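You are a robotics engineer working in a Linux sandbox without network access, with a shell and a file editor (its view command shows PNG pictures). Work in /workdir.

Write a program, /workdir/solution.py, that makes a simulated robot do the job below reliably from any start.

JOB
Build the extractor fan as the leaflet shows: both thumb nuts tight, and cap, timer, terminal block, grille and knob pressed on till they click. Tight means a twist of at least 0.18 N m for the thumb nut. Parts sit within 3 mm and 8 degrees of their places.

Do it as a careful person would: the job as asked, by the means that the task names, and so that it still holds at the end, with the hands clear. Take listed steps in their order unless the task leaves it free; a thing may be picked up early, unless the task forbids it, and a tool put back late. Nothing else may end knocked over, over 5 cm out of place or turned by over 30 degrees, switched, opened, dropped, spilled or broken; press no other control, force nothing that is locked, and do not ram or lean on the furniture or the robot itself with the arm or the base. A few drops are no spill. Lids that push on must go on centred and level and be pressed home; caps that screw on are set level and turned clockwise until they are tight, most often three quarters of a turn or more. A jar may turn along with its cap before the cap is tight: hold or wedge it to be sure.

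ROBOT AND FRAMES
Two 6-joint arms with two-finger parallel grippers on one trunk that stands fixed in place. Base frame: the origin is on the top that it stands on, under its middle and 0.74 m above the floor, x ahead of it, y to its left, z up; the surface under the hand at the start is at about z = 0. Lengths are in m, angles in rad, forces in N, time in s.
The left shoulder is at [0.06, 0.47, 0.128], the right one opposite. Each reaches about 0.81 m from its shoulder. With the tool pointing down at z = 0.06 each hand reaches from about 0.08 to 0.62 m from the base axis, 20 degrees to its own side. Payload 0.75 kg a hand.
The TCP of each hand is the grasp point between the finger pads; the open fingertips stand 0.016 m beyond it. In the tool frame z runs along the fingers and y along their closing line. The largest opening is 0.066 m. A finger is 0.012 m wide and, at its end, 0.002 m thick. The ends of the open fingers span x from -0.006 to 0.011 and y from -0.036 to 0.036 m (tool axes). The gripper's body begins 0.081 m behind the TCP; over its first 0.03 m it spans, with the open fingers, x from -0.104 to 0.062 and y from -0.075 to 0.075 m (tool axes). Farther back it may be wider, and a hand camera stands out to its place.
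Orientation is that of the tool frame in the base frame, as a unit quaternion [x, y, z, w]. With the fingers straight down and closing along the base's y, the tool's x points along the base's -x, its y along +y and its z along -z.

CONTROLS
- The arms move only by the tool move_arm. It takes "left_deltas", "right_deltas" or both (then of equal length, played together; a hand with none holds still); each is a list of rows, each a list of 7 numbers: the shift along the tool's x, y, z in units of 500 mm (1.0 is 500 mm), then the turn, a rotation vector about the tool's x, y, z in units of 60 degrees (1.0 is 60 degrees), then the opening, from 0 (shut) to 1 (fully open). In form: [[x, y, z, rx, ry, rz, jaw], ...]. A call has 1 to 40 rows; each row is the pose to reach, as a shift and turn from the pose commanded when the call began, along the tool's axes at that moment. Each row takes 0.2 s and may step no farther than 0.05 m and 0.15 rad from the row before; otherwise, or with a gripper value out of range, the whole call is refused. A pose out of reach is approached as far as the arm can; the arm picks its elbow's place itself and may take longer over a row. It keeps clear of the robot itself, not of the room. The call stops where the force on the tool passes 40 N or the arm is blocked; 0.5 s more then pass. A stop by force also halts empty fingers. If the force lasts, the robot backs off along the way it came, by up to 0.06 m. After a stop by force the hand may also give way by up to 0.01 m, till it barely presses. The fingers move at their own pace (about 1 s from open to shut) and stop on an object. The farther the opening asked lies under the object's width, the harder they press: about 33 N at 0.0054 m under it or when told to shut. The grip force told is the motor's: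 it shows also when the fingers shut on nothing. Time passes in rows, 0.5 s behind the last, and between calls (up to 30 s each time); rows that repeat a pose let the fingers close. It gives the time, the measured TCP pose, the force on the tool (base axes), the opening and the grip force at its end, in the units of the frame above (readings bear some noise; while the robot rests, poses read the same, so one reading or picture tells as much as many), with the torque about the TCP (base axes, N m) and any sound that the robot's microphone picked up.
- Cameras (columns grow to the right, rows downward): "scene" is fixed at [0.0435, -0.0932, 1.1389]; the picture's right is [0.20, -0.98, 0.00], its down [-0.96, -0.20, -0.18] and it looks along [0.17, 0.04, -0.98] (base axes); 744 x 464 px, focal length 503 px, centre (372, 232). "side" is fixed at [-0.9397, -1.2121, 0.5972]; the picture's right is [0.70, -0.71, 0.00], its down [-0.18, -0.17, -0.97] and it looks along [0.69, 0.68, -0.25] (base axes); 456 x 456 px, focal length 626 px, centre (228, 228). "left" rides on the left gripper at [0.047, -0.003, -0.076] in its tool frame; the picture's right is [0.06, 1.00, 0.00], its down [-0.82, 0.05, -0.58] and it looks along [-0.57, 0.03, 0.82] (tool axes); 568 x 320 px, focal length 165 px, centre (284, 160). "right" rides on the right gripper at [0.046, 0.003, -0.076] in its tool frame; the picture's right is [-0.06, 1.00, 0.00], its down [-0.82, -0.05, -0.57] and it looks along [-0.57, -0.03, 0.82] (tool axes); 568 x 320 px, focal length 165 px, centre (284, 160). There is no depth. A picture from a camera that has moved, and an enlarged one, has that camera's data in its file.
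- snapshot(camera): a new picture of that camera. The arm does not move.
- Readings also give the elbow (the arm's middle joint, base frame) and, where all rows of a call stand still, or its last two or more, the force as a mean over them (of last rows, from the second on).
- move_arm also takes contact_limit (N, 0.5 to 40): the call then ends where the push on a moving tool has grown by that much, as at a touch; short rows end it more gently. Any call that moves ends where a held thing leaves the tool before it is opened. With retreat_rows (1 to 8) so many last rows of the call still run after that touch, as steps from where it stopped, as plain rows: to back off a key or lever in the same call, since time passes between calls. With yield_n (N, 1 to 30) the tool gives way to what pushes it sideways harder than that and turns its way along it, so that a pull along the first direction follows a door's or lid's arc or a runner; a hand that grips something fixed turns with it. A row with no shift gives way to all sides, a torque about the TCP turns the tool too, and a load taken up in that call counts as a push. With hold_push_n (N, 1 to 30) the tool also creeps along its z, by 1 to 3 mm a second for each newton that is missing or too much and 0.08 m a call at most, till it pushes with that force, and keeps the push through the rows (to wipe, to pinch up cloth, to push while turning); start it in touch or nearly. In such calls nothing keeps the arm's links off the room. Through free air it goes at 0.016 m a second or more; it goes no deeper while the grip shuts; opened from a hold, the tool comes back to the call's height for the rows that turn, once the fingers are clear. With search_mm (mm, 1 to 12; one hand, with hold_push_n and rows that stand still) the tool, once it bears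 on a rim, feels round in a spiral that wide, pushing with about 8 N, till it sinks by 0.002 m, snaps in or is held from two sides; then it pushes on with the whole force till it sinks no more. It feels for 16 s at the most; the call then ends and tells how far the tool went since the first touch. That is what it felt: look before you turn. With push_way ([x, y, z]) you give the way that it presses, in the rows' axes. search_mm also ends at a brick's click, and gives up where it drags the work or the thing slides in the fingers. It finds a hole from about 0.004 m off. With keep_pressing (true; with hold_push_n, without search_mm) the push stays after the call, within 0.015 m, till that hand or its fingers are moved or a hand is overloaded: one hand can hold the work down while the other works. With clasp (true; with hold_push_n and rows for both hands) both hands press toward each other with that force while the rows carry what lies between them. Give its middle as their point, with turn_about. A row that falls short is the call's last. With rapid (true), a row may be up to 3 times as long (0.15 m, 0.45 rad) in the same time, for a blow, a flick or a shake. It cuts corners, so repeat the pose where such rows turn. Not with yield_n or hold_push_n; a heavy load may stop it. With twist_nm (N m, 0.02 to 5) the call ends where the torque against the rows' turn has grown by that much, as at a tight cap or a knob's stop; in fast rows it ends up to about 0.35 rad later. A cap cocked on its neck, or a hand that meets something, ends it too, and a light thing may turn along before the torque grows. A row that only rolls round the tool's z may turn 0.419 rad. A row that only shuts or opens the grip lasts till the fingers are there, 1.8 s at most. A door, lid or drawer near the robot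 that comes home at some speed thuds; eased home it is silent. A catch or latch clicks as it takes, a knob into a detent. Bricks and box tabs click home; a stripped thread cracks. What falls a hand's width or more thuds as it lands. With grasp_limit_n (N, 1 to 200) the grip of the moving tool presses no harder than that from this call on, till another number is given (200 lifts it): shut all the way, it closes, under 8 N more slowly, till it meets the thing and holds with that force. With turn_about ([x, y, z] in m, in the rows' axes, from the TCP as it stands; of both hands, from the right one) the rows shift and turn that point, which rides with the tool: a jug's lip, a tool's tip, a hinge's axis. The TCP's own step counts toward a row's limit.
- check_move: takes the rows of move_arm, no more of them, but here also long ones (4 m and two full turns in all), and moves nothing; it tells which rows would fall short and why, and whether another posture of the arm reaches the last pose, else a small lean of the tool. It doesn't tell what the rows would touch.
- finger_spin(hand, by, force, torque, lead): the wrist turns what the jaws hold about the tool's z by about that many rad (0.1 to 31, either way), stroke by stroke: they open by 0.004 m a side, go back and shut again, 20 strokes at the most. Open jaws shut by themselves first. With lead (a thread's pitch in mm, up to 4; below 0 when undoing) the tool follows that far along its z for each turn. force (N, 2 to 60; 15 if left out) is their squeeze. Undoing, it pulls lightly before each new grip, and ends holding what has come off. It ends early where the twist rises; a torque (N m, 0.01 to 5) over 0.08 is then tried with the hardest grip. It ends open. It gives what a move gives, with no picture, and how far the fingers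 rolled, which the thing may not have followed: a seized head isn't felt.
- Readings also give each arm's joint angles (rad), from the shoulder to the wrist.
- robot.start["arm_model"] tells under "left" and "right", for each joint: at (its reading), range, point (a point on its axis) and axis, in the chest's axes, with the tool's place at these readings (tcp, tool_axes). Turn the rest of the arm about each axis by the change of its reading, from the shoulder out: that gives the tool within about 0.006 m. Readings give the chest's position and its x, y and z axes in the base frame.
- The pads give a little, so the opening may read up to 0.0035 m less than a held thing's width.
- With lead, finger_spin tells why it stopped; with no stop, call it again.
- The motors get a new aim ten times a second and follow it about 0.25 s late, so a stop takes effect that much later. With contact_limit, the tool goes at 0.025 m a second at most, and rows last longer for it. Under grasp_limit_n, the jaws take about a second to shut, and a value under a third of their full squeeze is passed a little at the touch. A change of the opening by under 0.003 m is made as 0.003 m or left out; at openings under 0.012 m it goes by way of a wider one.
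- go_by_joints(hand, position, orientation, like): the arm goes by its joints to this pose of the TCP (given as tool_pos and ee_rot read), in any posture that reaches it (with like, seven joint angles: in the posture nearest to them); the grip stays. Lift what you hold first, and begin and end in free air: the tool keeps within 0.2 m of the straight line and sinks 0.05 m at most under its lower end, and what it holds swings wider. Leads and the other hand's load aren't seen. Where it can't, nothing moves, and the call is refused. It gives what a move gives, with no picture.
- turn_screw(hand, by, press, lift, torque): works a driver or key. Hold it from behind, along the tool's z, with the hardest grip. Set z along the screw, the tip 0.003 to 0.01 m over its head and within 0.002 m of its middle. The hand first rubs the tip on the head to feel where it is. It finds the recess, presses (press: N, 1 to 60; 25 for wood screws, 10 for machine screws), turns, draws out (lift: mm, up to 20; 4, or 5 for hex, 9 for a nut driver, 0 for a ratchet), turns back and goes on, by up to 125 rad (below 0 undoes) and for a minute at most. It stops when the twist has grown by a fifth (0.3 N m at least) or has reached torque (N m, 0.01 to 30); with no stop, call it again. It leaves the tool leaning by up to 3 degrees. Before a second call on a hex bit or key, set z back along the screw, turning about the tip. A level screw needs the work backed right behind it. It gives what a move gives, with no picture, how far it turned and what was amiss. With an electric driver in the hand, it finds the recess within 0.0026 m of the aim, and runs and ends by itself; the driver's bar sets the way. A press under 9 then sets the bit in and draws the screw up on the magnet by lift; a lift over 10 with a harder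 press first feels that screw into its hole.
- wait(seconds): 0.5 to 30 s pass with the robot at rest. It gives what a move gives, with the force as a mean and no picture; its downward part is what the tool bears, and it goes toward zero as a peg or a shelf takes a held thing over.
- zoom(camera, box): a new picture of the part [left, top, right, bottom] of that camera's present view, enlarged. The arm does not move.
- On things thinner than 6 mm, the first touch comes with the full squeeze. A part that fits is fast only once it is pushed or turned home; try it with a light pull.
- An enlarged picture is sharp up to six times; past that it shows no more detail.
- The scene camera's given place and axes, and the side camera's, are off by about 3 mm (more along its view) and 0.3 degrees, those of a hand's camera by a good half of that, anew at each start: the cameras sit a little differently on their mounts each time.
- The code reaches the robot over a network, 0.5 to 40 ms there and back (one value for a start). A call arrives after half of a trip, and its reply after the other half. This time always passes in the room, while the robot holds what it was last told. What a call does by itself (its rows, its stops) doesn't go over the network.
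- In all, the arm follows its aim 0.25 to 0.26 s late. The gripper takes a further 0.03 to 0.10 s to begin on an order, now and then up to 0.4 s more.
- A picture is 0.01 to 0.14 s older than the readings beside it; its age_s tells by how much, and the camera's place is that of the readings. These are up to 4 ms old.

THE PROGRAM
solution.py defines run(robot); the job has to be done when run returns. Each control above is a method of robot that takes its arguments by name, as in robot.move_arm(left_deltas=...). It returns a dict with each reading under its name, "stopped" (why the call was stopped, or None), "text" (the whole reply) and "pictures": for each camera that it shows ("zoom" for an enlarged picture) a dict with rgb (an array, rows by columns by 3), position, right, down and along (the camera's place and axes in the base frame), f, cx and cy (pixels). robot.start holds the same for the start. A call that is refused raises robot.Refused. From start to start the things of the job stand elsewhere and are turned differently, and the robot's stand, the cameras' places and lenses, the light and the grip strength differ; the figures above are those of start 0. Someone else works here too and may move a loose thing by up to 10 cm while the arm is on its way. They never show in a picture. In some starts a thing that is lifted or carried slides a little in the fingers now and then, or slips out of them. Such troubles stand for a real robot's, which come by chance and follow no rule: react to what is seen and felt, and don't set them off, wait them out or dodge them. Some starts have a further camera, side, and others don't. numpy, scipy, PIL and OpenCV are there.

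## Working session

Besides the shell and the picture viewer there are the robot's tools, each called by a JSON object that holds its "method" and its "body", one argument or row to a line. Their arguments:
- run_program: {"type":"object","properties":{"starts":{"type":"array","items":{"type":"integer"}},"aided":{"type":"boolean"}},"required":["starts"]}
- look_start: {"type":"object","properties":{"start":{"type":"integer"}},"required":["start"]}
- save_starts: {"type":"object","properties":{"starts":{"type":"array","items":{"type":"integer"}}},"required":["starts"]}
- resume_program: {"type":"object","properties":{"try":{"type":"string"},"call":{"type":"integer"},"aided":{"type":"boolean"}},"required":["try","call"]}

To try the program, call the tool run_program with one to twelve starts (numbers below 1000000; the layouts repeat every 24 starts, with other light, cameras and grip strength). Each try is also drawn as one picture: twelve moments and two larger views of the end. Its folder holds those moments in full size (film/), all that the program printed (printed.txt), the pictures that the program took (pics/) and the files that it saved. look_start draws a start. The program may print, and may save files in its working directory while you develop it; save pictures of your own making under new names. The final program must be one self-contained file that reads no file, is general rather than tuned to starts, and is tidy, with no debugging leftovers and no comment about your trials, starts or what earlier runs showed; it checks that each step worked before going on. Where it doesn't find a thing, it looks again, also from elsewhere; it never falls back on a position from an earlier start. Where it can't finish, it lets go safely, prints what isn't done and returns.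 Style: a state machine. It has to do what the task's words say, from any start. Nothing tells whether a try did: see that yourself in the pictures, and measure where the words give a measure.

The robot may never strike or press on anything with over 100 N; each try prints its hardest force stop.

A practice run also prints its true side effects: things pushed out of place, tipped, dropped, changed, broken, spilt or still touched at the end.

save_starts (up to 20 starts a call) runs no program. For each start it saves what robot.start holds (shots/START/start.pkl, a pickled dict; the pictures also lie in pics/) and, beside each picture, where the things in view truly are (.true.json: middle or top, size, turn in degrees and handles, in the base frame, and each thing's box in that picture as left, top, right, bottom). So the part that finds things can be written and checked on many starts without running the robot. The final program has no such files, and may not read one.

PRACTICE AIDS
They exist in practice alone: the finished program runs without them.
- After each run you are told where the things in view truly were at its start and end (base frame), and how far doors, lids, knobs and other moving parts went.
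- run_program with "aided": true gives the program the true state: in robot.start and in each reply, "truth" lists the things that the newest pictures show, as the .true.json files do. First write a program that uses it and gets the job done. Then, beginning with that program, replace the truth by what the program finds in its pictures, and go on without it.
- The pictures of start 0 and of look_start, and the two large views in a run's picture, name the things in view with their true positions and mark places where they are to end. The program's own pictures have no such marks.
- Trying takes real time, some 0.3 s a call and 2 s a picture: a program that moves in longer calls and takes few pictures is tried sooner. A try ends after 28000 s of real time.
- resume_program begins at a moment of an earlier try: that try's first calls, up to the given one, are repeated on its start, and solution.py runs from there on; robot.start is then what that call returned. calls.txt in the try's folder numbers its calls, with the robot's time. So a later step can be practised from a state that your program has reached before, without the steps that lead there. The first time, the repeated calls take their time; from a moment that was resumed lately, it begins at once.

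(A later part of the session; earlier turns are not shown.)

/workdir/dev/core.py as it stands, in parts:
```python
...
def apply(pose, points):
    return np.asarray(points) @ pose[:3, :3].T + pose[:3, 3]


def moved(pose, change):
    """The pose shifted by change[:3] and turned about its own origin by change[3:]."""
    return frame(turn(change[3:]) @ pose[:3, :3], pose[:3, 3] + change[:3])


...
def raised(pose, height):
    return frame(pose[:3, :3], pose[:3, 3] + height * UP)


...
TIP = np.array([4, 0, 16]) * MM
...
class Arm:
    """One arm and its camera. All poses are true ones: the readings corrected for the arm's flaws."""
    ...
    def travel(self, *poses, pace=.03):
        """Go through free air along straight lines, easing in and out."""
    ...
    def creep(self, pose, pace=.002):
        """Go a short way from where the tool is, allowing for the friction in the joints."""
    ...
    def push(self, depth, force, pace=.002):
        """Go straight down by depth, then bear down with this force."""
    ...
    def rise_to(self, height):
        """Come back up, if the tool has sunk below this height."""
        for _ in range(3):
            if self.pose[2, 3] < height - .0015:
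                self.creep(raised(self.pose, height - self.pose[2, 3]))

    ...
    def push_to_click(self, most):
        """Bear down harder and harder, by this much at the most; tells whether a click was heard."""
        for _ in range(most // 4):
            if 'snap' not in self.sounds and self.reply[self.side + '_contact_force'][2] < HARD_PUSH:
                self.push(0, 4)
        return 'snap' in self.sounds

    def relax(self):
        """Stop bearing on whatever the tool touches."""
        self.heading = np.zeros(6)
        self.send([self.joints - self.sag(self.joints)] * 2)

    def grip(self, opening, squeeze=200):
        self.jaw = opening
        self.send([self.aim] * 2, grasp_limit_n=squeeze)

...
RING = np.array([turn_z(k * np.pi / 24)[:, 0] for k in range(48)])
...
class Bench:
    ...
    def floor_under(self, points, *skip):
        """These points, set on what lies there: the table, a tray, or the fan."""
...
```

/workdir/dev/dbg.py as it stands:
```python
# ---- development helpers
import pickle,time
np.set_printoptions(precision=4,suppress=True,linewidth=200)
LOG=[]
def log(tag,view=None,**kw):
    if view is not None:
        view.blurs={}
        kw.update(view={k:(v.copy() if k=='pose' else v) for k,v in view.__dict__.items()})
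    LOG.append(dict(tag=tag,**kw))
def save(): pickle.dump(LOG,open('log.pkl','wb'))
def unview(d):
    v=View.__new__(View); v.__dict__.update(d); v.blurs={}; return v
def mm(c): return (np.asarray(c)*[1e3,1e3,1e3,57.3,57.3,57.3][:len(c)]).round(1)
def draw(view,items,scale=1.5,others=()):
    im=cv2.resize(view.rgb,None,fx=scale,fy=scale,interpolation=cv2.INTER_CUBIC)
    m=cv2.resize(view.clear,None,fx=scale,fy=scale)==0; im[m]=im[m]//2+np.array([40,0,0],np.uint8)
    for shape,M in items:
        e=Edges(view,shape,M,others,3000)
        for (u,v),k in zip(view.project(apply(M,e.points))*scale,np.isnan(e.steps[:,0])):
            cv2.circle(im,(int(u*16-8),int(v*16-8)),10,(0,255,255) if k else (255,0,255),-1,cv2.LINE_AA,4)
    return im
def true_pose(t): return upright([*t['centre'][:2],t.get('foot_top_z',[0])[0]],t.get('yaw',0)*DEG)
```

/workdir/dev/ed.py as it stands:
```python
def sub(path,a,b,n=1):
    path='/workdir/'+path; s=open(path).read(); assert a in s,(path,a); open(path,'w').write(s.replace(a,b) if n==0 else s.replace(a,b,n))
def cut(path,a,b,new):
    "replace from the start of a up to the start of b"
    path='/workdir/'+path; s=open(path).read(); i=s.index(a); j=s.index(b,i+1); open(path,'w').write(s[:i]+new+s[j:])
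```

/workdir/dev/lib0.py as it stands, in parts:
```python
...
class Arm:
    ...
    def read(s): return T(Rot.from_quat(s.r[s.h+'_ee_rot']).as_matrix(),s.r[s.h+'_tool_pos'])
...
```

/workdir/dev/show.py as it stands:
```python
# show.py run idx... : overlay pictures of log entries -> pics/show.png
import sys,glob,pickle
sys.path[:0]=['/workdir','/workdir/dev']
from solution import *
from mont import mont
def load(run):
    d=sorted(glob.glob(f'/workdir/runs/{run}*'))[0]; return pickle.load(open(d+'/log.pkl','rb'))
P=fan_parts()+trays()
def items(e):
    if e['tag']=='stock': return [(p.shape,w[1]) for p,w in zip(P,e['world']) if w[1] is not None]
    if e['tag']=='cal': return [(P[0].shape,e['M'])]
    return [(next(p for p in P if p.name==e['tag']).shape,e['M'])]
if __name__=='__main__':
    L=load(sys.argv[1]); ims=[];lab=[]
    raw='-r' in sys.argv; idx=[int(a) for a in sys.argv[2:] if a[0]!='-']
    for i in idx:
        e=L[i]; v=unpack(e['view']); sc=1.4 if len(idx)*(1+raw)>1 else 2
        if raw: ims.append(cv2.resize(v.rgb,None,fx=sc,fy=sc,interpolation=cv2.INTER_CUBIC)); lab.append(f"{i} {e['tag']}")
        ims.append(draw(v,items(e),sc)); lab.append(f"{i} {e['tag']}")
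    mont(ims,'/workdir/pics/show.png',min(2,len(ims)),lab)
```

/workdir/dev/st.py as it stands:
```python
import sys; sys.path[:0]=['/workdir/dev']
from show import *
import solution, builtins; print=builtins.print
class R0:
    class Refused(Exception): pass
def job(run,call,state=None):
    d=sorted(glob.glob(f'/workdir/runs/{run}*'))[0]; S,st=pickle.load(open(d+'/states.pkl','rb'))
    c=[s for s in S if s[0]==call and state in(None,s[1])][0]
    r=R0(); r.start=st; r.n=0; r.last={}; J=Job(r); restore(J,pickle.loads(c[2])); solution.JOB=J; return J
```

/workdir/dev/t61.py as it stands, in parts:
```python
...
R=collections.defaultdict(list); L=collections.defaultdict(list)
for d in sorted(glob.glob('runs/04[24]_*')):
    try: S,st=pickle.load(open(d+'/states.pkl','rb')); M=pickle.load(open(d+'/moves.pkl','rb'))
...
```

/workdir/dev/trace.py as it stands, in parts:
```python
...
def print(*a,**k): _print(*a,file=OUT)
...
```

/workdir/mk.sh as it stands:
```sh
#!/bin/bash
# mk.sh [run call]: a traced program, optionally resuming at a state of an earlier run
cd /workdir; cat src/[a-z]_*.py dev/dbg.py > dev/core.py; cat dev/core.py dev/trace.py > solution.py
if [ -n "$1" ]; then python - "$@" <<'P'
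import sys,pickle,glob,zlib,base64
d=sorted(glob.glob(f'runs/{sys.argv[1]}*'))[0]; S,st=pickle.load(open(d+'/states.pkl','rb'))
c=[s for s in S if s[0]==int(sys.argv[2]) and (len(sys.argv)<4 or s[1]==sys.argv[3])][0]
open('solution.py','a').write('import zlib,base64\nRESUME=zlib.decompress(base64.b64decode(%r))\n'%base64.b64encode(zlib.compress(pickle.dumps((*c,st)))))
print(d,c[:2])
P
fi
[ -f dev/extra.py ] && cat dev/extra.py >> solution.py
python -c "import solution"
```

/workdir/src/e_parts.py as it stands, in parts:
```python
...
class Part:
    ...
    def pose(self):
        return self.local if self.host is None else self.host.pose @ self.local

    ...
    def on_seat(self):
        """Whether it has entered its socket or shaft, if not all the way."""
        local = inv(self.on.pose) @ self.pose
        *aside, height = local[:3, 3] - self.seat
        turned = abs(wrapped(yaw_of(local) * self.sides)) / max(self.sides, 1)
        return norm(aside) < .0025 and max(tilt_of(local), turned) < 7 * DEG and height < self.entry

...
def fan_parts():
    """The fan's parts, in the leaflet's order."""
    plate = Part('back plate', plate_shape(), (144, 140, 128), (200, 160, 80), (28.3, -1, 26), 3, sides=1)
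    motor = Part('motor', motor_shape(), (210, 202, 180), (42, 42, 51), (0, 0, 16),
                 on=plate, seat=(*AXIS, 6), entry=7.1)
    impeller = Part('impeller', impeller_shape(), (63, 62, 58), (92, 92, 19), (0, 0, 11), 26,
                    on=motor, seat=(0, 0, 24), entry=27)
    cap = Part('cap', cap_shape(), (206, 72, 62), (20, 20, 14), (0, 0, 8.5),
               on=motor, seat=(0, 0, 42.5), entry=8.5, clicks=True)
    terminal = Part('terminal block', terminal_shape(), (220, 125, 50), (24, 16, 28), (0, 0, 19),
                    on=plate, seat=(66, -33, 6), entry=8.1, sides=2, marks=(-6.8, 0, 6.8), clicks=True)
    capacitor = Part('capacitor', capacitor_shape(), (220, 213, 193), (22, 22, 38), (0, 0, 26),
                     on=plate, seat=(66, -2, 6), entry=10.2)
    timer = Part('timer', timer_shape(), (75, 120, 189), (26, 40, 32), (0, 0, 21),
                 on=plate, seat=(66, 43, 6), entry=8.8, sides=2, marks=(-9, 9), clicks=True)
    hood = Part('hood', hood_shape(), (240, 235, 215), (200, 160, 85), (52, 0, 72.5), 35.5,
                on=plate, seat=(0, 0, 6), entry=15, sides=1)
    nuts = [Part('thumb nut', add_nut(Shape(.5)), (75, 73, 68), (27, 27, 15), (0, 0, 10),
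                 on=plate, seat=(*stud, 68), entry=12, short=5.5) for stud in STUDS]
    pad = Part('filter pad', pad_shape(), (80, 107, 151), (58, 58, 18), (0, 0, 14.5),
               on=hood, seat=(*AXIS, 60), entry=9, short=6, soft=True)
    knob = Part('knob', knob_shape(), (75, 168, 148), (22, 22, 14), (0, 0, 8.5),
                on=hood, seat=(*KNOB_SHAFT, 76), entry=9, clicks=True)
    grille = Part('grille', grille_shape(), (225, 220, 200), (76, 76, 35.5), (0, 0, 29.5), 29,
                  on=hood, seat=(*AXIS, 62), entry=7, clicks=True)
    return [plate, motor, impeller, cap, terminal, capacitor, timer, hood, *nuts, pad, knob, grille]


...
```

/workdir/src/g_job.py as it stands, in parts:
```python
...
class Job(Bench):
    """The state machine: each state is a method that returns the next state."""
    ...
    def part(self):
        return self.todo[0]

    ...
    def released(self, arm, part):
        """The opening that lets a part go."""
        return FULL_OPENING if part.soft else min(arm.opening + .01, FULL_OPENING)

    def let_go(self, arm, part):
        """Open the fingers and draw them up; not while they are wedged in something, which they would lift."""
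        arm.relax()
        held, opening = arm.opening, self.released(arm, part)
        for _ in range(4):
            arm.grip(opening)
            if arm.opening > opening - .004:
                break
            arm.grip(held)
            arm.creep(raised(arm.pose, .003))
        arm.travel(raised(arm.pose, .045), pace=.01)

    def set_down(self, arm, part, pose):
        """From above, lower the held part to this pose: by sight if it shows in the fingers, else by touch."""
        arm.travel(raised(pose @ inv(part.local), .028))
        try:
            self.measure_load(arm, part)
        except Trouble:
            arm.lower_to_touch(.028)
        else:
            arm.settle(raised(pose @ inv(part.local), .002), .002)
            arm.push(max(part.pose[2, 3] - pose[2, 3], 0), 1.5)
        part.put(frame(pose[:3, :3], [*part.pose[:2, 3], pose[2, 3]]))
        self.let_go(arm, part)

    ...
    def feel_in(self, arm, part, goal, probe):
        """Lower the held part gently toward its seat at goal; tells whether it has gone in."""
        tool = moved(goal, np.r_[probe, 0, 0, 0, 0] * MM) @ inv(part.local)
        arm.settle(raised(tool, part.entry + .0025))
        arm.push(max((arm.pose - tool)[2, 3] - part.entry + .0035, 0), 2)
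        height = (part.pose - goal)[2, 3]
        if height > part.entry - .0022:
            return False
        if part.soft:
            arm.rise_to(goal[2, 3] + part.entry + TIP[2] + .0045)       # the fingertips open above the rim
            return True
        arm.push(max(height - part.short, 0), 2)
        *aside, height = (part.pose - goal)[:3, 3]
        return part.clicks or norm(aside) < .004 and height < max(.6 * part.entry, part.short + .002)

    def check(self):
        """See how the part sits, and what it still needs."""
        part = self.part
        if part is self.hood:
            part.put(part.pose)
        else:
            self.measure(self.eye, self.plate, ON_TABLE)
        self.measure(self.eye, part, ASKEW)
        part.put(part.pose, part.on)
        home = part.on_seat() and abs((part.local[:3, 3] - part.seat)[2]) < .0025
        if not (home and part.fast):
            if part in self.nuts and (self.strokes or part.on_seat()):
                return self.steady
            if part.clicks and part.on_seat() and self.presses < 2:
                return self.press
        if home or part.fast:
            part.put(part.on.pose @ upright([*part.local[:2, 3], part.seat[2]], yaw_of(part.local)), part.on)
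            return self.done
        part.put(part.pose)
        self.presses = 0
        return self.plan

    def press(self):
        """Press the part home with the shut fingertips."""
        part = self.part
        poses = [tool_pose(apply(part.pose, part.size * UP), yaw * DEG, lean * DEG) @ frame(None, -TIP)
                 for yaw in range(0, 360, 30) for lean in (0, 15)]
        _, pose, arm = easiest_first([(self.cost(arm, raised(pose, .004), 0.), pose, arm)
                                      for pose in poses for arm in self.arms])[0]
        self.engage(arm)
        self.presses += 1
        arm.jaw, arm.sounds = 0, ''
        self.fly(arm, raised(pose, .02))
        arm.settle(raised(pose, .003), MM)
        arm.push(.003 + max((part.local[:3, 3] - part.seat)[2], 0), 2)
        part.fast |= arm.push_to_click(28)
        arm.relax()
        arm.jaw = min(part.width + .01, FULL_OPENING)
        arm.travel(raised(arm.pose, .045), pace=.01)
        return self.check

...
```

```bash
cd /workdir; rm dev/extra.py; cat runs/046_start105/trace.txt | cut -c1-150
```

```text
[865] mount filter pad t=1473
    load 0 filter pad 0.74 (0.87) [ 0.6  0.2 -0.6  0.   0.2 -1. ]
    see 1 hood 0.68 [-0.3 -0.5  0.9 -0.   0.1  0.3]
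    see 2 hood 0.69 [-0.1  0.1 -0.2 -0.   0.   0. ]
    load 3 filter pad 0.78 (0.85) [-0.1 -0.2  0.1  0.   0.3 -0.5]
    settle 0.3 0.3 [-0.2  0.2 -0.6 -0.1  0.1 -0.1]
    push 5.4 2 [ 0.   0.7 -7.4  0.2 -0.3 -0. ] [-0.1  0.9  3.4] [1.3, -2.3, 4.0]
    push 1.5 1 [ 0.2 -0.2 -1.9 -0.2 -0.  -0.1] [0.1 0.6 1.5] [2.8, -3.8, 5.7]
    jaw 0.066 0.0531 86.2
    jaw 0.0428 0.043 86.4
    ! 879 ['stopped in row 1 (left hand): the held thing left the tool; the commanded pose is now the measured one']
filter pad: stopped in row 1 (left hand): the held thing left the tool; the commanded pose is now the measured one
[879] recover filter pad t=1493
[879] survey filter pad t=1493
    regain [-0.8 15.9  2.7 -2.1  0.8  2.2]
    stock 4 [('thumb nut', None), ('thumb nut', None)]
[883] inspect filter pad t=1500
    rec 5 filter pad 1 [] 
filter pad: it is not where it was seen
[886] recover filter pad t=1506
[886] survey filter pad t=1506
    stock 6 [('thumb nut', None), ('thumb nut', None), ('filter pad', None)]
[889] sweep filter pad t=1514
    ! 890 ['heard: thud']
    find 7 filter pad [356.2 517.7   9. ]
[891] inspect filter pad t=1517
    rec 8 filter pad 1 [('0.95', 'c0.95', [0.0, 0.0, 1.0]), ('0.31', 'c0.95', [-0.0, 1.0, -0.0])] [ 0.4  1.4 -0.1]
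[893] plan filter pad t=1521
[893] pick filter pad t=1521
    see 9 filter pad 0.92 [ 0.1 -0.6 -0.9  0.   0.  -0. ]
    settle 0.5 0.3 [-0.2 -0.1  0.5 -0.  -0.2  0.1]
    settle 0.8 1.0 [0.8 0.6 0.6 0.4 0.1 0.7]
    grip 0.0529 5.2
    jaw 0 0.0529 23.6
    load 10 filter pad 0.86 (0.94) [ 0.1 -0.6  0.1 -0.   0.  -0.2]
[903] mount filter pad t=1536
    load 11 filter pad 0.83 (0.89) [-0.5 -0.4  0.5 -0.   0.  -0.3]
    see 12 hood 0.71 [ 1.3  0.2 -0.1  0.   0.1 -0.1]
    see 13 hood 0.75 [ 0.2  0.3 -0.1  0.   0.2  0. ]
    load 14 filter pad 0.90 (0.89) [ 0.3  0.4 -0.8 -0.   0.3 -0.3]
    settle 0.9 0.0 [0.  0.  0.2 0.1 0.1 0. ]
    push 6.2 2 [ 0.9 -0.9 -5.9 -0.1 -0.1 -0.3] [ 0.9 -0.8  5.7] [-2.8, 3.3, 6.8]
    push 1.5 1 [-0.  -0.  -0.1 -0.   0.  -0. ] [ 0.9 -0.8  5.6] [0.3, -0.8, 10.6]
    jaw 0.066 0.0659 95.4
[918] check filter pad t=1555
    see 15 hood 0.78 [-0.7 -0.1 -0.3  0.   0.1  0.1]
    see 16 filter pad 0.95 [ 1.2 -1.4  7.1 -3.3 -7.6 -0. ]
[920] plan filter pad t=1555
[920] pick filter pad t=1555
    see 17 filter pad 0.95 [ 0.  -0.2 -0.1 -0.  -0.   0.1]
    settle 0.5 0.6 [-0.6 -0.1 -0.1  0.1 -0.2 -0.1]
    settle 0.6 0.4 [ 0.   0.4  0.8 -0.   0.1 -0.1]
    grip 0.0529 4.9
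    jaw 0 0.0529 97.2
    load 18 filter pad 0.91 (0.94) [ 1.7 -0.1  0.5 -0.  -0.1 -1.8]
[930] mount filter pad t=1567
    load 19 filter pad 0.98 (0.98) [ 0.3  0.3 -0.1  0.2  0.1 -1.8]
    see 20 hood 0.64 [ 1.1 -0.1  0.5  0.1  0.  -0.1]
    see 21 hood 0.68 [ 0.7  0.1  0.   0.   0.  -0.1]
    load 22 filter pad 0.83 (0.96) [-0.2  0.1  0.   0.3  0.1 -2.4]
    settle 0.3 0.7 0.1 [-0.1  0.1 -0.7  0.3  0.1 -0.1]
    push 5.3 2 [-0.4 -0.5 -5.5 -0.1 -0.1  0.3] [-0.5 -0.4  5.3] [2.2, -3.8, 9.3]
    push 1.5 1 [ 0.1 -0.  -0.5 -0.1 -0.1 -0. ] [-0.4 -0.5  4.8] [-0.8, 1.7, 6.4]
    jaw 0.066 0.0659 94.9
[944] check filter pad t=1581
    see 23 hood 0.71 [-1.8  0.  -0.4  0.1  0.2  0.2]
    see 24 filter pad 0.88 [-1.3 -0.   5.2  0.7 -1.4 -0. ]
[946] plan filter pad t=1581
[946] pick filter pad t=1581
    see 25 filter pad 0.70 [ 1.   1.9  2.2 -0.1 -0.  -0.6]
    settle 0.3 1.2 [ 1.1  0.2 -1.  -0.1 -0.2  0.1]
    settle 0.6 0.2 [ 0.1 -0.1  1.7  0.2 -0.1 -0.1]
    grip 0.0527 4.6
    jaw 0 0.0527 96.5
    load 26 filter pad 0.78 (0.84) [ 2.4  0.7  0.8  0.  -0.4  2.2]
[956] mount filter pad t=1595
    load 27 filter pad 0.78 (0.93) [-0.6 -1.2  1.3  0.  -0.2  0.7]
    see 28 hood 0.74 [-0.   0.   0.4  0.   0.  -0.1]
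    see 29 hood 0.72 [ 0.1 -0.  -0.4  0.   0.1  0.1]
    load 30 filter pad 0.94 (0.96) [-0.4 -0.2  0.5 -0.  -0.2 -0.1]
    settle 0.1 0.4 [-0.1  0.3 -1.2 -0.3  0.1 -0. ]
    push 4.8 2 [-0.4 -0.  -2.7 -0.1 -0.1 -0.1] [-0.6  0.1  7.6] [2.3, -3.5, 9.1]
    see 31 hood 0.75 [-0.4 -0.1  0.3 -0.   0.1 -0.1]
    load 32 filter pad 0.97 (0.97) [ 1.1  0.1 -2.9 -0.1 -0.2  0.2]
    settle 0.7 1.1 0.6 [-0.6 -0.1 -0.7 -0.2  0.1 -0.1]
    push 5.3 2 [ 0.6 -0.3 -2.5 -0.1 -0.5  0.3] [ 0.1 -0.5  8.2] [2.3, -2.8, 10.4]
    see 33 hood 0.74 [ 0.4 -0.1 -0.   0.   0.1 -0. ]
    load 34 filter pad 0.97 (0.97) [-0.2 -0.2 -1.4  0.  -0.3  0.2]
    settle 0.8 1.0 1.4 1.2 0.3 [ 0.3  0.1 -0.5  0.1 -0.3 -0.3]
    push 5.5 2 [-0.3 -0.5 -3.2 -0.4 -0.1  0.1] [0.2 0.3 7.7] [-1.7, 0.1, 6.4]
    see 35 hood 0.74 [-0.   0.2  0.1  0.   0.1 -0. ]
    load 36 filter pad 0.98 (0.97) [-0.4  0.4 -1.7  0.  -0.4 -0. ]
    settle 1.2 1.8 1.1 1.5 1.0 [ 0.7  0.7  0.6 -0.  -0.1 -0.2]
    push 6.6 2 [ 0.1 -0.7 -2.6 -0.1 -0.2 -0.3] [ 0.9 -0.   9.5] [-2.3, 2.3, 8.6]
    see 37 hood 0.75 [ 0.   0.1  0.  -0.   0.1  0. ]
    load 38 filter pad 0.91 (0.97) [ 0.3 -0.1 -0.7  0.  -0.3 -0. ]
    settle 0.4 1.1 0.1 [-0.1 -0.1 -0.2  0.   0.1  0.3]
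    push 5.8 2 [-0.   0.  -3.7 -0.  -0.1 -0.2] [ 0.7 -0.   7.6] [-3.9, 6.7, 6.9]
    see 39 hood 0.74 [ 0.2 -0.2 -0.1  0.   0.1 -0. ]
    load 40 filter pad 0.99 (0.97) [ 0.1 -0.5 -2.   0.  -0.3 -0.3]
    settle 0.5 0.6 1.0 0.6 [-0.6 -0.2 -1.7  0.2 -0.2  0.1]
    push 4.3 2 [ 0.7 -0.7 -1.6 -0.4 -0.3 -0. ] [-0.5 -1.   8.2] [-0.9, 1.5, 8.0]
    see 41 hood 0.73 [-0.2 -0.1  0.1  0.   0.1 -0. ]
    load 42 filter pad 0.96 (0.96) [ 0.4  0.3 -1.4 -0.  -0.4 -0.2]
filter pad: it has slid in the fingers
[1015] recover filter pad t=1652
    load 43 filter pad 0.90 (0.89) [ 0.6  0.6 -0.8 -0.1 -0.   1.4]
    settle 0.9 0.5 [-0.1 -0.5  0.5  0.  -0.1 -0.1]
    push 2.5 1.5 [-0.4  0.1 -3.1 -0.3 -0.1 -0.1] [-1.2  1.7  6.6] [2.8, -3.0, 6.9]
    jaw 0.066 0.0531 87.2
    ! 1027 ['stopped in row 2 (left hand): the held thing left the tool; the commanded pose is now the measured one']
filter pad: stopped in row 2 (left hand): the held thing left the tool; the commanded pose is now the measured one
[1027] recover filter pad t=1675
[1027] survey filter pad t=1675
    regain [-0.1 16.1  6.5 -2.2  1.7  3.2]
    stock 44 [('thumb nut', None), ('thumb nut', None)]
[1032] inspect filter pad t=1684
    rec 45 filter pad 1 [('0.93', 'c0.80', [0.0, -0.0, 1.0]), ('0.28', 'c0.80', [-0.0, 1.0, 0.0])] [-0.9 -2.3 -5.2]
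[1035] check filter pad t=1690
    see 46 hood 0.70 [-0.5  0.7 -0.1  0.  -0.1  0.4]
    see 47 filter pad 0.93 [-0.  -0.2  0.2 -0.2 -0.1  0. ]
filter pad: in place
[1037] finish knob t=1690
```

```bash
cd /workdir; cat > dev/t62.py <<'E'
import sys; sys.path[:0]=['/workdir/dev']
from st import *
import re
for d in sorted(glob.glob('runs/04[24]_*')+glob.glob('runs/03[4679]_*')):
    try: S,st=pickle.load(open(d+'/states.pkl','rb'))
    except Exception as e: continue
    T=open(d+'/trace.txt').read()
    ms=list(re.finditer(r'\[(\d+)\] mount filter pad(.*?)\[(\d+)\] check filter pad.*?\n.*?\n(.*?)\n',T,re.S))
    if not ms: continue
    out=[]
    for m in ms[:3]:
        try: J=job(d[5:],int(m[1]),'mount')
        except Exception as e: continue
        p=J.part
        pushes=[l.split('[')[2].strip(' ]') for l in m[2].split('\n') if 'push' in l and l.count('[')>2]
        out.append(f"tip {apply(inv(p.local),TIP)[2]*1e3:.1f} w{J.arm.opening*1e3:.1f} {pushes} -> {m[4].split('[')[-1][:15]}")
    print(d[5:].replace('start',''),' | '.join(out))
E
python dev/t62.py
```

```text
034_25 tip 10.8 w44.4 ['0.4 -0.2  5.1'] ->  0.1  0.6  0.9 
034_26 tip 5.1 w44.5 ['0.8 0.1 4.6'] ->  0.5  1.   1.3 
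034_30 tip 6.3 w45.8 ['-1.4  0.8  5.4'] -> -0.2  0.4  1.  
034_33 tip 8.9 w44.5 ['0.6 -0.2  5.1'] -> -0.3  0.5  0.9 
034_34 tip 6.4 w44.3 ['0.8 0.1 6.2'] ->  0.4  0.4  1.  
034_36 tip 6.0 w44.9 ['-0.9  0.4  5.5'] -> -0.3  0.1  0.9 
034_40 tip 8.0 w44.8 ['0.  0.8 4.4'] ->  0.2  0.6  1.6 
034_41 tip 6.2 w45.4 ['-0.3  0.1  5.7'] -> -0.6  0.2  1.1 
034_42 tip 4.4 w44.6 ['0.4 0.8 4.5'] ->  0.1  0.3  0.8 
034_43 tip 7.7 w42.8 ['0.2 0.1 4.5'] -> -0.2 -0.   1.  
036_24 tip 4.4 w44.9 ['-0.2  0.9  4.8'] -> 0.3 0.4 1.5 0.3
036_28 tip 7.5 w43.9 ['-0.3  0.5  3.7'] -> -0.3 -0.1  1.4 
036_29 tip 5.0 w44.9 ['-0.4  0.8  4.6'] -> -0.2  0.8  1.1 
036_31 tip 7.9 w45.6 ['-0.7 -0.2  4.2'] ->  0.7 -0.5  4.3  | tip 9.3 w43.3 ['0.6 0.2 5.9'] ->  0.   0.1  1.1 
036_35 tip 6.8 w44.2 ['-0.1  1.1  3.3'] ->  0.2  1.3  1.2 
036_37 tip 5.9 w43.9 ['1.3 -1.   5.4'] ->  0.7 -1.   4.8  | tip 8.3 w45.6 ['-0.8  0.   4.4'] -> -0.8 -0.4  1.5 
036_38 tip 5.3 w45.4 ['1.2 -0.5  6.3'] -> -0.1  0.3  1.4 
036_39 tip 6.2 w44.4 ['-0.7  0.6  2.3'] -> -1.   1.2  1.1 
036_51 tip 8.0 w44.9 ['-1.4  2.1  3.1'] ->  0.1  1.2  1.1 
036_56 tip 8.6 w45.8 ['-1.  -0.2  6.2'] -> -0.6 -0.   1.4 
037_48 tip 6.6 w45.1 ['-0.6  0.3  4.1'] -> -1.   0.1  1.4 
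037_49 tip 5.6 w44.8 ['-0.4  0.7  3.9'] ->  0.3  0.2  1.5 
037_50 tip 6.1 w45.5 ['-0.5  1.4  3.8'] ->  0.2  0.9  1.4 
037_52 tip 6.5 w44.1 ['0.6 -0.4  5.8'] ->  1.  -0.7  4.3  | tip 8.4 w44.1 ['-0.5  0.8  4.2'] -> -0.3 -0.5  1.3 
037_53 tip 4.8 w44.2 ['-0.5  0.7  6.1'] -> -0.7  0.2  0.9 
037_54 tip 7.7 w47.3 ['-0.5 -0.7  6.'] ->  0.6 -0.8  4.8  | tip 5.0 w45.1 ['0.2 -0.2  5.3'] ->  0.  -0.2  1.3 
037_55 tip 5.4 w44.5 ['0.7 0.2 6.'] ->  0.3  0.5  1.1 
037_57 tip 6.1 w44.8 ['0.2 0.5 5.'] ->  0.2  0.2  1.2 
037_58 tip 8.4 w45.5 ['-0.9 -0.3  4.2'] -> -1.  -0.1  1.4 
037_59 tip 4.8 w44.8 ['-0.2  0.1  5.2'] -> -0.2 -0.2  1.4 
037_60 tip 6.9 w45.1 ['-2.4  1.7  4.4'] ->  0.2  0.1  1.4 
039_62 tip 8.5 w43.0 ['-1.   0.9  4.5'] ->  0.3  0.2  1.5 
039_63 tip 7.9 w45.8 ['-0.4 -0.1  5.2'] -> -0.5 -0.2  1.1 
039_65 tip 8.7 w44.2 ['-0.2  1.1  5.3'] -> -0.3  0.4  1.1 
039_66 tip 9.3 w45.1 ['-1.1  0.2  4.5'] -> -0.  -0.1  1.6 
039_67 tip 6.6 w44.8 ['-0.1  0.2  5.7'] -> -0.1 -0.1  1.2 
039_72 tip 8.8 w44.8 ['-0.9  0.7  5.'] ->  0.3  0.6  1.2 
039_73 tip 5.4 w44.0 ['-0.6  1.   3.4'] -> -0.2  1.2  1.1 
039_74 tip 4.7 w44.8 ['0.4 -0.8  7.1', '-0.4 -0.4  7.3', '0.7 1.6 4.8'] ->  0.1  0.2  1.6 
039_75 tip 5.4 w45.1 ['0.7 -0.3  6.4'] ->  0.   0.6  1.1 
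039_76 tip 6.4 w44.6 ['0.2 2.3 2.6'] ->  0.1  1.3  1.1 
039_85 tip 6.3 w45.3 ['0.9 0.1 5.4'] ->  0.   0.6  1.3 
042_77 tip 5.4 w45.4 ['-1.8  0.4  4.6'] -> -1.   0.4  1.5 
042_78 tip 5.7 w45.8 ['-1.4  0.8  2.8'] -> -0.8  0.   1.1 
042_80 tip 7.0 w45.1 ['-0.3  0.6  6.2'] -> -0.3 -0.1  1.1 
042_81 tip 4.8 w45.1 ['0.3 0.6 6.2'] ->  0.2  0.5  1.6 
042_82 tip 7.0 w44.9 ['0.1 1.7 4.5'] -> -0.   1.2  1.4 
042_83 tip 8.4 w45.8 ['-0.9  1.3  4.5'] -> -0.3  0.8  1.3 
042_84 tip 8.1 w45.7 ['-0.3  0.7  3.6'] ->  0.   1.2  1.6 
042_86 tip 7.5 w45.1 ['-0.2  0.3  6.2'] -> -0.2 -0.   1.1 
042_87 tip 8.0 w44.5 ['-0.4  0.5  4.3'] -> -0.9 -0.   1.6 
042_88 tip 4.7 w44.9 ['-0.1  0.9  6.4'] ->  0.2  0.6  1.3 
042_89 tip 6.3 w45.0 ['-0.7  0.7  5.4'] -> -0.9  0.2  1.2 
044_100 tip 4.0 w43.5 ['-1.  -0.1  4.2'] -> -0.9 -0.   1.2 
044_101 tip 4.4 w45.3 ['1.3 0.1 4.'] ->  0.2  1.   1.1 
044_102 tip 7.5 w42.6 ['-0.2  0.2  5.7'] ->  0.   0.   1.3 
044_103 tip 5.3 w44.7 ['-0.9 -0.4  5.7'] -> -0.3  0.   0.9 
044_104 tip 3.5 w44.0 ['0.4 1.  5.'] -> -0.4  0.1  1.  
044_105 tip 3.9 w45.4 ['0.4 1.1 4.5'] -> filter pad: the | tip 8.8 w43.5 ['-0.8 -0.3  5.7'] -> -1.5 -3.   1.3  | tip 9.3 w45.6 ['-0.3 -0.7  7.9', '-0.1 -0.8  7.8', '-0.  -1.   4.9'] -> -3.2 -4.   4.8 
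044_90 tip 7.0 w45.5 ['-0.2  0.9  5.9'] ->  0.1  0.3  1.3 
044_91 tip 5.3 w45.0 ['-0.6  0.9  4.2'] -> -0.   0.3  1.3 
044_96 tip 5.4 w43.7 ['-0.9  1.   5.6'] ->  0.3  0.5  1.4 
044_97 tip 3.8 w45.1 ['-0.9  0.6  4.9'] -> -1.  -0.1  1.3 
044_98 tip 4.6 w46.0 ['-0.2  0.2  5.5'] -> -0.5 -0.2  1.4 
044_99 tip 5.8 w44.0 ['0.2 -0.5  6.9', '-0.4  1.4  5.9'] -> -0.   0.1  1.  
```

```bash
cd /workdir; python - <<'E'
import sys; sys.path[:0]=['dev']
from ed import sub,cut
cut('src/g_job.py','    def let_go(self','    def set_down','''    def let_go(self, arm, part):
        """Open the fingers and draw them up. The pad is let go above its collar, in which they would wedge."""
        held, opening = arm.opening, self.released(arm, part)
        if part.soft:
            rim = self.floor_under(part.middle + (part.width / 2 + .002) * RING, part)[:, 2].max()
            arm.rise_to(rim + TIP[2] + .0045)
        arm.relax()
        arm.grip(opening)
        if arm.opening < opening - .004:
            arm.grip(held)
            with contextlib.suppress(Trouble):      # the robot stops once, when it feels the wedged thing go
                arm.rise_to(arm.pose[2, 3] + .003)
            arm.rise_to(arm.pose[2, 3] + .006)
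            arm.grip(opening)
        arm.travel(raised(arm.pose, .045), pace=.01)

''')
sub('src/g_job.py','''        if height > part.entry - .0022:
            return False
        if part.soft:
            arm.rise_to(goal[2, 3] + part.entry + TIP[2] + .0045)       # the fingertips open above the rim
            return True
''','''        if height > part.entry - .0022:
            return False
        if part.soft:
            return True
''')
sub('src/g_job.py','''            if part.clicks and part.on_seat() and self.presses < 2:''','''            if (part.clicks or part.soft and not home) and part.on_seat() and self.presses < 2:''')
sub('src/g_job.py','part.fast |= arm.push_to_click(28)','part.fast |= part.clicks and arm.push_to_click(28)')
sub('src/e_parts.py','(0, 0, 14.5),','(0, 0, 13.5),')
E
cat > dev/extra.py <<'E'
_rt=Arm.rise_to; FIRST=[1]
def _r(A,h):
    print('    rise',round(h*1e3,1),round(A.pose[2,3]*1e3,1))
    if FIRST: FIRST.pop(); A.push(.001,1)
    else: _rt(A,h)
Arm.rise_to=_r
_done=Job.done
def _d(J):
    _done(J); return J.finish
Job.done=_d
_g=Arm.grip
def _gg(A,o,*a):
    _g(A,o,*a); print('    jaw',o,A.opening,round(A.pose[2,3]*1e3,1))
Arm.grip=_gg
E
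./mk.sh 044_start105 865 mount
```

```text
runs/044_start105 (865, 'mount')
```

{"method": "resume_program", "body": {
  "try": "044_start105",
  "call": 865,
  "aided": true
}}

```text
start 105: the program ran to its end; ended at 1506 s after 23 calls; force stops 0; side effects: none; picture: runs/047_start105/film.png
truly, at the start (base frame, m): fan back plate middle [0.383, 0.076, 0.04], turned 10.0 degrees; fan motor middle [0.42, 0.28, 0.03], turned -90.0 degrees; impeller middle [0.403, 0.413, 0.014], turned -90.0 degrees; capacitor middle [0.174, 0.319, 0.019], turned 111.0 degrees; fan hood middle [0.401, -0.186, 0.047], turned -95.0 degrees; filter pad middle [0.254, -0.238, 0.013], turned -95.0 degrees; spinner cap middle [0.435, 0.332, 0.011], turned 126.0 degrees; timer module middle [0.325, 0.322, 0.017], turned -62.0 degrees; terminal block middle [0.279, 0.329, 0.012], turned 56.0 degrees; thumb nut middle [0.269, -0.089, 0.012], turned -95.0 degrees; thumb nut middle [0.191, -0.164, 0.008], turned 121.0 degrees; round grille middle [0.279, 0.421, 0.022], turned -90.0 degrees; timer knob middle [0.195, 0.402, 0.007], turned -105.0 degrees; purple face cloth middle [0.347, -0.433, 0.018], its own corners [[0.353, -0.424, 0.003], [0.462, -0.379, 0.003], [0.301, -0.505, 0.003], [0.203, -0.389, 0.004]], 34% lying open; bathroom cleaner spray middle [0.437, -0.722, 0.25], turned -8.0 degrees; sanitiser spray middle [0.308, -0.731, 0.25], turned -5.0 degrees
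truly, at the end (base frame, m): fan back plate middle [0.267, 0.093, 0.04], turned 179.0 degrees; fan hood middle [0.266, 0.092, 0.047], turned 179.0 degrees; filter pad middle [0.29, 0.092, 0.075], turned -37.0 degrees; thumb nut middle [0.186, 0.156, 0.074], turned 123.0 degrees; thumb nut middle [0.348, 0.03, 0.074], turned 112.0 degrees; round grille middle [0.279, 0.421, 0.022], turned -90.0 degrees; timer knob middle [0.195, 0.402, 0.007], turned -105.0 degrees; purple face cloth middle [0.347, -0.433, 0.018], its own corners [[0.353, -0.424, 0.003], [0.462, -0.379, 0.003], [0.301, -0.505, 0.003], [0.203, -0.389, 0.004]], 34% lying open; green parts tray middle [0.345, 0.355, 0.006], turned -90.0 degrees; sanitiser spray middle [0.308, -0.731, 0.25], turned -5.0 degrees; bathroom cleaner spray middle [0.437, -0.722, 0.25], turned -8.0 degrees; bathroom cleaner trigger middle [0.404, -0.717, 0.342], turned to -0.0 degrees (shut 0.0, open 20.0); sanitiser trigger middle [0.274, -0.728, 0.342], turned to -0.0 degrees (shut 0.0, open 20.0); glass cleaner spray middle [0.178, -0.74, 0.25], turned -6.0 degrees; blue parts tray middle [0.351, -0.181, 0.006], turned -95.0 degrees; glass cleaner trigger middle [0.144, -0.736, 0.342], turned to -0.0 degrees (shut 0.0, open 20.0)
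truly, parts that move: bathroom cleaner trigger turns from 0 (shut) to 20 (open) degrees: -0 at the start, -0 to -0 on the way, -0 at the end; sanitiser trigger turns from 0 (shut) to 20 (open) degrees: -0 at the start, -0 to -0 on the way, -0 at the end; glass cleaner trigger turns from 0 (shut) to 20 (open) degrees: -0 at the start, -0 to -0 on the way, -0 at the end
 left: ['knob', 'grille']
```

```bash
cd /workdir; cat runs/047_start105/trace.txt | cut -c1-150
```

```text
[865] mount filter pad t=1473
    load 0 filter pad 0.74 (0.87) [ 0.6  0.2 -0.6  0.   0.2 -1. ]
    see 1 hood 0.68 [-0.3 -0.5  0.9 -0.   0.1  0.3]
    see 2 hood 0.70 [-0.   0.1 -0.4 -0.   0.   0.1]
    load 3 filter pad 0.81 (0.84) [ 0.7 -0.4 -0.2 -0.   0.1 -1.7]
    settle 1.0 0.1 [-0.   0.1 -0.4 -0.  -0.1 -0. ]
    push 5.6 2 [ 0.4  0.7 -6.2  0.3 -0.1  0.2] [0.4 0.9 4.9] [-3.0, 4.1, 6.6]
    rise 94.9 89.6
    push 1.0 1 [-0.1  0.2 -0.2 -0.   0.  -0. ]  [-1.6, 1.5, 8.1]
    jaw 0.066 0.0544 89.1
    jaw 0.0426 0.0428 89.2
    rise 92.2 89.2
    ! 879 ['stopped in row 3 (left hand): the held thing left the tool; the commanded pose is now the measured one']
    rise 97.1 91.1
    jaw 0.066 0.0659 98.0
[883] check filter pad t=1500
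    see 4 hood 0.73 [-0.   0.2  0.9  0.   0.   0.1]
    see 5 filter pad 0.93 [-1.1  0.9  1.1 -0.3  0.1  0.2]
filter pad: in place
[885] finish knob t=1500
    regain [-1.7 12.7  5.7  2.  -0.2  0. ]
```

```bash
cd /workdir; cat > dev/extra.py <<'E'
_rt=Arm.rise_to
def _r(A,h):
    print('    rise',round(h*1e3,1),round(A.pose[2,3]*1e3,1)); _rt(A,h+.003); A.creep(moved(A.pose,np.array([.0012,-.0012,0,0,0,0])))
Arm.rise_to=_r
_done=Job.done; ONCE=[1]
def _d(J):
    if ONCE: ONCE.pop(); return J.press
    _done(J); return J.finish
Job.done=_d
E
./mk.sh 044_start105 865 mount
```

```text
runs/044_start105 (865, 'mount')
```

{"method": "resume_program", "body": {
  "try": "044_start105",
  "call": 865,
  "aided": true
}}

```text
start 105: the program ran to its end; ended at 1514 s after 35 calls; force stops 0; side effects: none; picture: runs/048_start105/film.png
truly, at the start (base frame, m): fan back plate middle [0.383, 0.076, 0.04], turned 10.0 degrees; fan motor middle [0.42, 0.28, 0.03], turned -90.0 degrees; impeller middle [0.403, 0.413, 0.014], turned -90.0 degrees; capacitor middle [0.174, 0.319, 0.019], turned 111.0 degrees; fan hood middle [0.401, -0.186, 0.047], turned -95.0 degrees; filter pad middle [0.254, -0.238, 0.013], turned -95.0 degrees; spinner cap middle [0.435, 0.332, 0.011], turned 126.0 degrees; timer module middle [0.325, 0.322, 0.017], turned -62.0 degrees; terminal block middle [0.279, 0.329, 0.012], turned 56.0 degrees; thumb nut middle [0.269, -0.089, 0.012], turned -95.0 degrees; thumb nut middle [0.191, -0.164, 0.008], turned 121.0 degrees; round grille middle [0.279, 0.421, 0.022], turned -90.0 degrees; timer knob middle [0.195, 0.402, 0.007], turned -105.0 degrees; purple face cloth middle [0.347, -0.433, 0.018], its own corners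 [[0.353, -0.424, 0.003], [0.462, -0.379, 0.003], [0.301, -0.505, 0.003], [0.203, -0.389, 0.004]], 34% lying open; bathroom cleaner spray middle [0.437, -0.722, 0.25], turned -8.0 degrees; sanitiser spray middle [0.308, -0.731, 0.25], turned -5.0 degrees
truly, at the end (base frame, m): fan back plate middle [0.267, 0.092, 0.04], turned 179.0 degrees; fan hood middle [0.266, 0.092, 0.047], turned 179.0 degrees; filter pad middle [0.29, 0.091, 0.075], turned -36.0 degrees; thumb nut middle [0.186, 0.156, 0.074], turned 123.0 degrees; thumb nut middle [0.348, 0.029, 0.074], turned 112.0 degrees; round grille middle [0.279, 0.421, 0.022], turned -90.0 degrees; timer knob middle [0.195, 0.402, 0.007], turned -105.0 degrees; purple face cloth middle [0.347, -0.433, 0.018], its own corners [[0.353, -0.424, 0.003], [0.462, -0.379, 0.003], [0.301, -0.505, 0.003], [0.203, -0.389, 0.004]], 34% lying open; green parts tray middle [0.345, 0.355, 0.006], turned -90.0 degrees; sanitiser spray middle [0.308, -0.731, 0.25], turned -5.0 degrees; bathroom cleaner spray middle [0.437, -0.722, 0.25], turned -8.0 degrees; bathroom cleaner trigger middle [0.404, -0.717, 0.342], turned to -0.0 degrees (shut 0.0, open 20.0); sanitiser trigger middle [0.274, -0.728, 0.342], turned to -0.0 degrees (shut 0.0, open 20.0); glass cleaner spray middle [0.178, -0.74, 0.25], turned -6.0 degrees; blue parts tray middle [0.351, -0.181, 0.006], turned -95.0 degrees; glass cleaner trigger middle [0.144, -0.736, 0.342], turned to -0.0 degrees (shut 0.0, open 20.0)
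truly, parts that move: bathroom cleaner trigger turns from 0 (shut) to 20 (open) degrees: -0 at the start, -0 to -0 on the way, -0 at the end; sanitiser trigger turns from 0 (shut) to 20 (open) degrees: -0 at the start, -0 to -0 on the way, -0 at the end; glass cleaner trigger turns from 0 (shut) to 20 (open) degrees: -0 at the start, -0 to -0 on the way, -0 at the end
 left: ['knob', 'grille']
```

```bash
cd /workdir; cat runs/048_start105/trace.txt | cut -c1-150; rm dev/extra.py
```

```text
[865] mount filter pad t=1473
    load 0 filter pad 0.84 (0.87) [ 0.6  0.1 -0.7 -0.   0.1 -0.7]
    see 1 hood 0.66 [-0.4 -0.4  0.9  0.   0.1  0.3]
    see 2 hood 0.69 [ 0.1  0.2 -0.4 -0.   0.   0. ]
    load 3 filter pad 0.84 (0.85) [-0.3 -0.2  0.6 -0.   0.2 -0.3]
    settle 0.5 0.7 2.0 1.1 1.7 1.8 0.9 0.8 0.4 [ 0.4  0.  -0.6 -0.   0.2  0.5]
    push 5.4 2 [ 0.2  0.4 -5.9  0.  -0.1 -0.2] [0.6 0.4 5.1] [-1.2, 1.6, 3.3]
    rise 94.9 90.4
[888] check filter pad t=1500
    see 4 hood 0.71 [ 0.1 -0.1  0.3  0.   0.  -0. ]
    see 5 filter pad 0.96 [ 0.1  0.4  1.4 -0.2  0.2 -0. ]
[890] press filter pad t=1500
    settle 0.5 0.5 [-0.  -0.5  0.3 -0.1  0.1 -0.3]
    push 3.0 2 [ 0.2  1.4 -4.1  0.3 -0.2 -0.1]  [1.7, -3.8, 6.7]
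[897] check filter pad t=1509
    see 6 hood 0.71 [-0.2 -0.1 -0.1  0.   0.   0. ]
    see 7 filter pad 0.95 [-1.  -0.4  1.5 -0.1  0.3 -0.1]
filter pad: in place
[899] finish knob t=1509
```

```bash
cd /workdir; ./mk.sh
```

```text
(no output)
```

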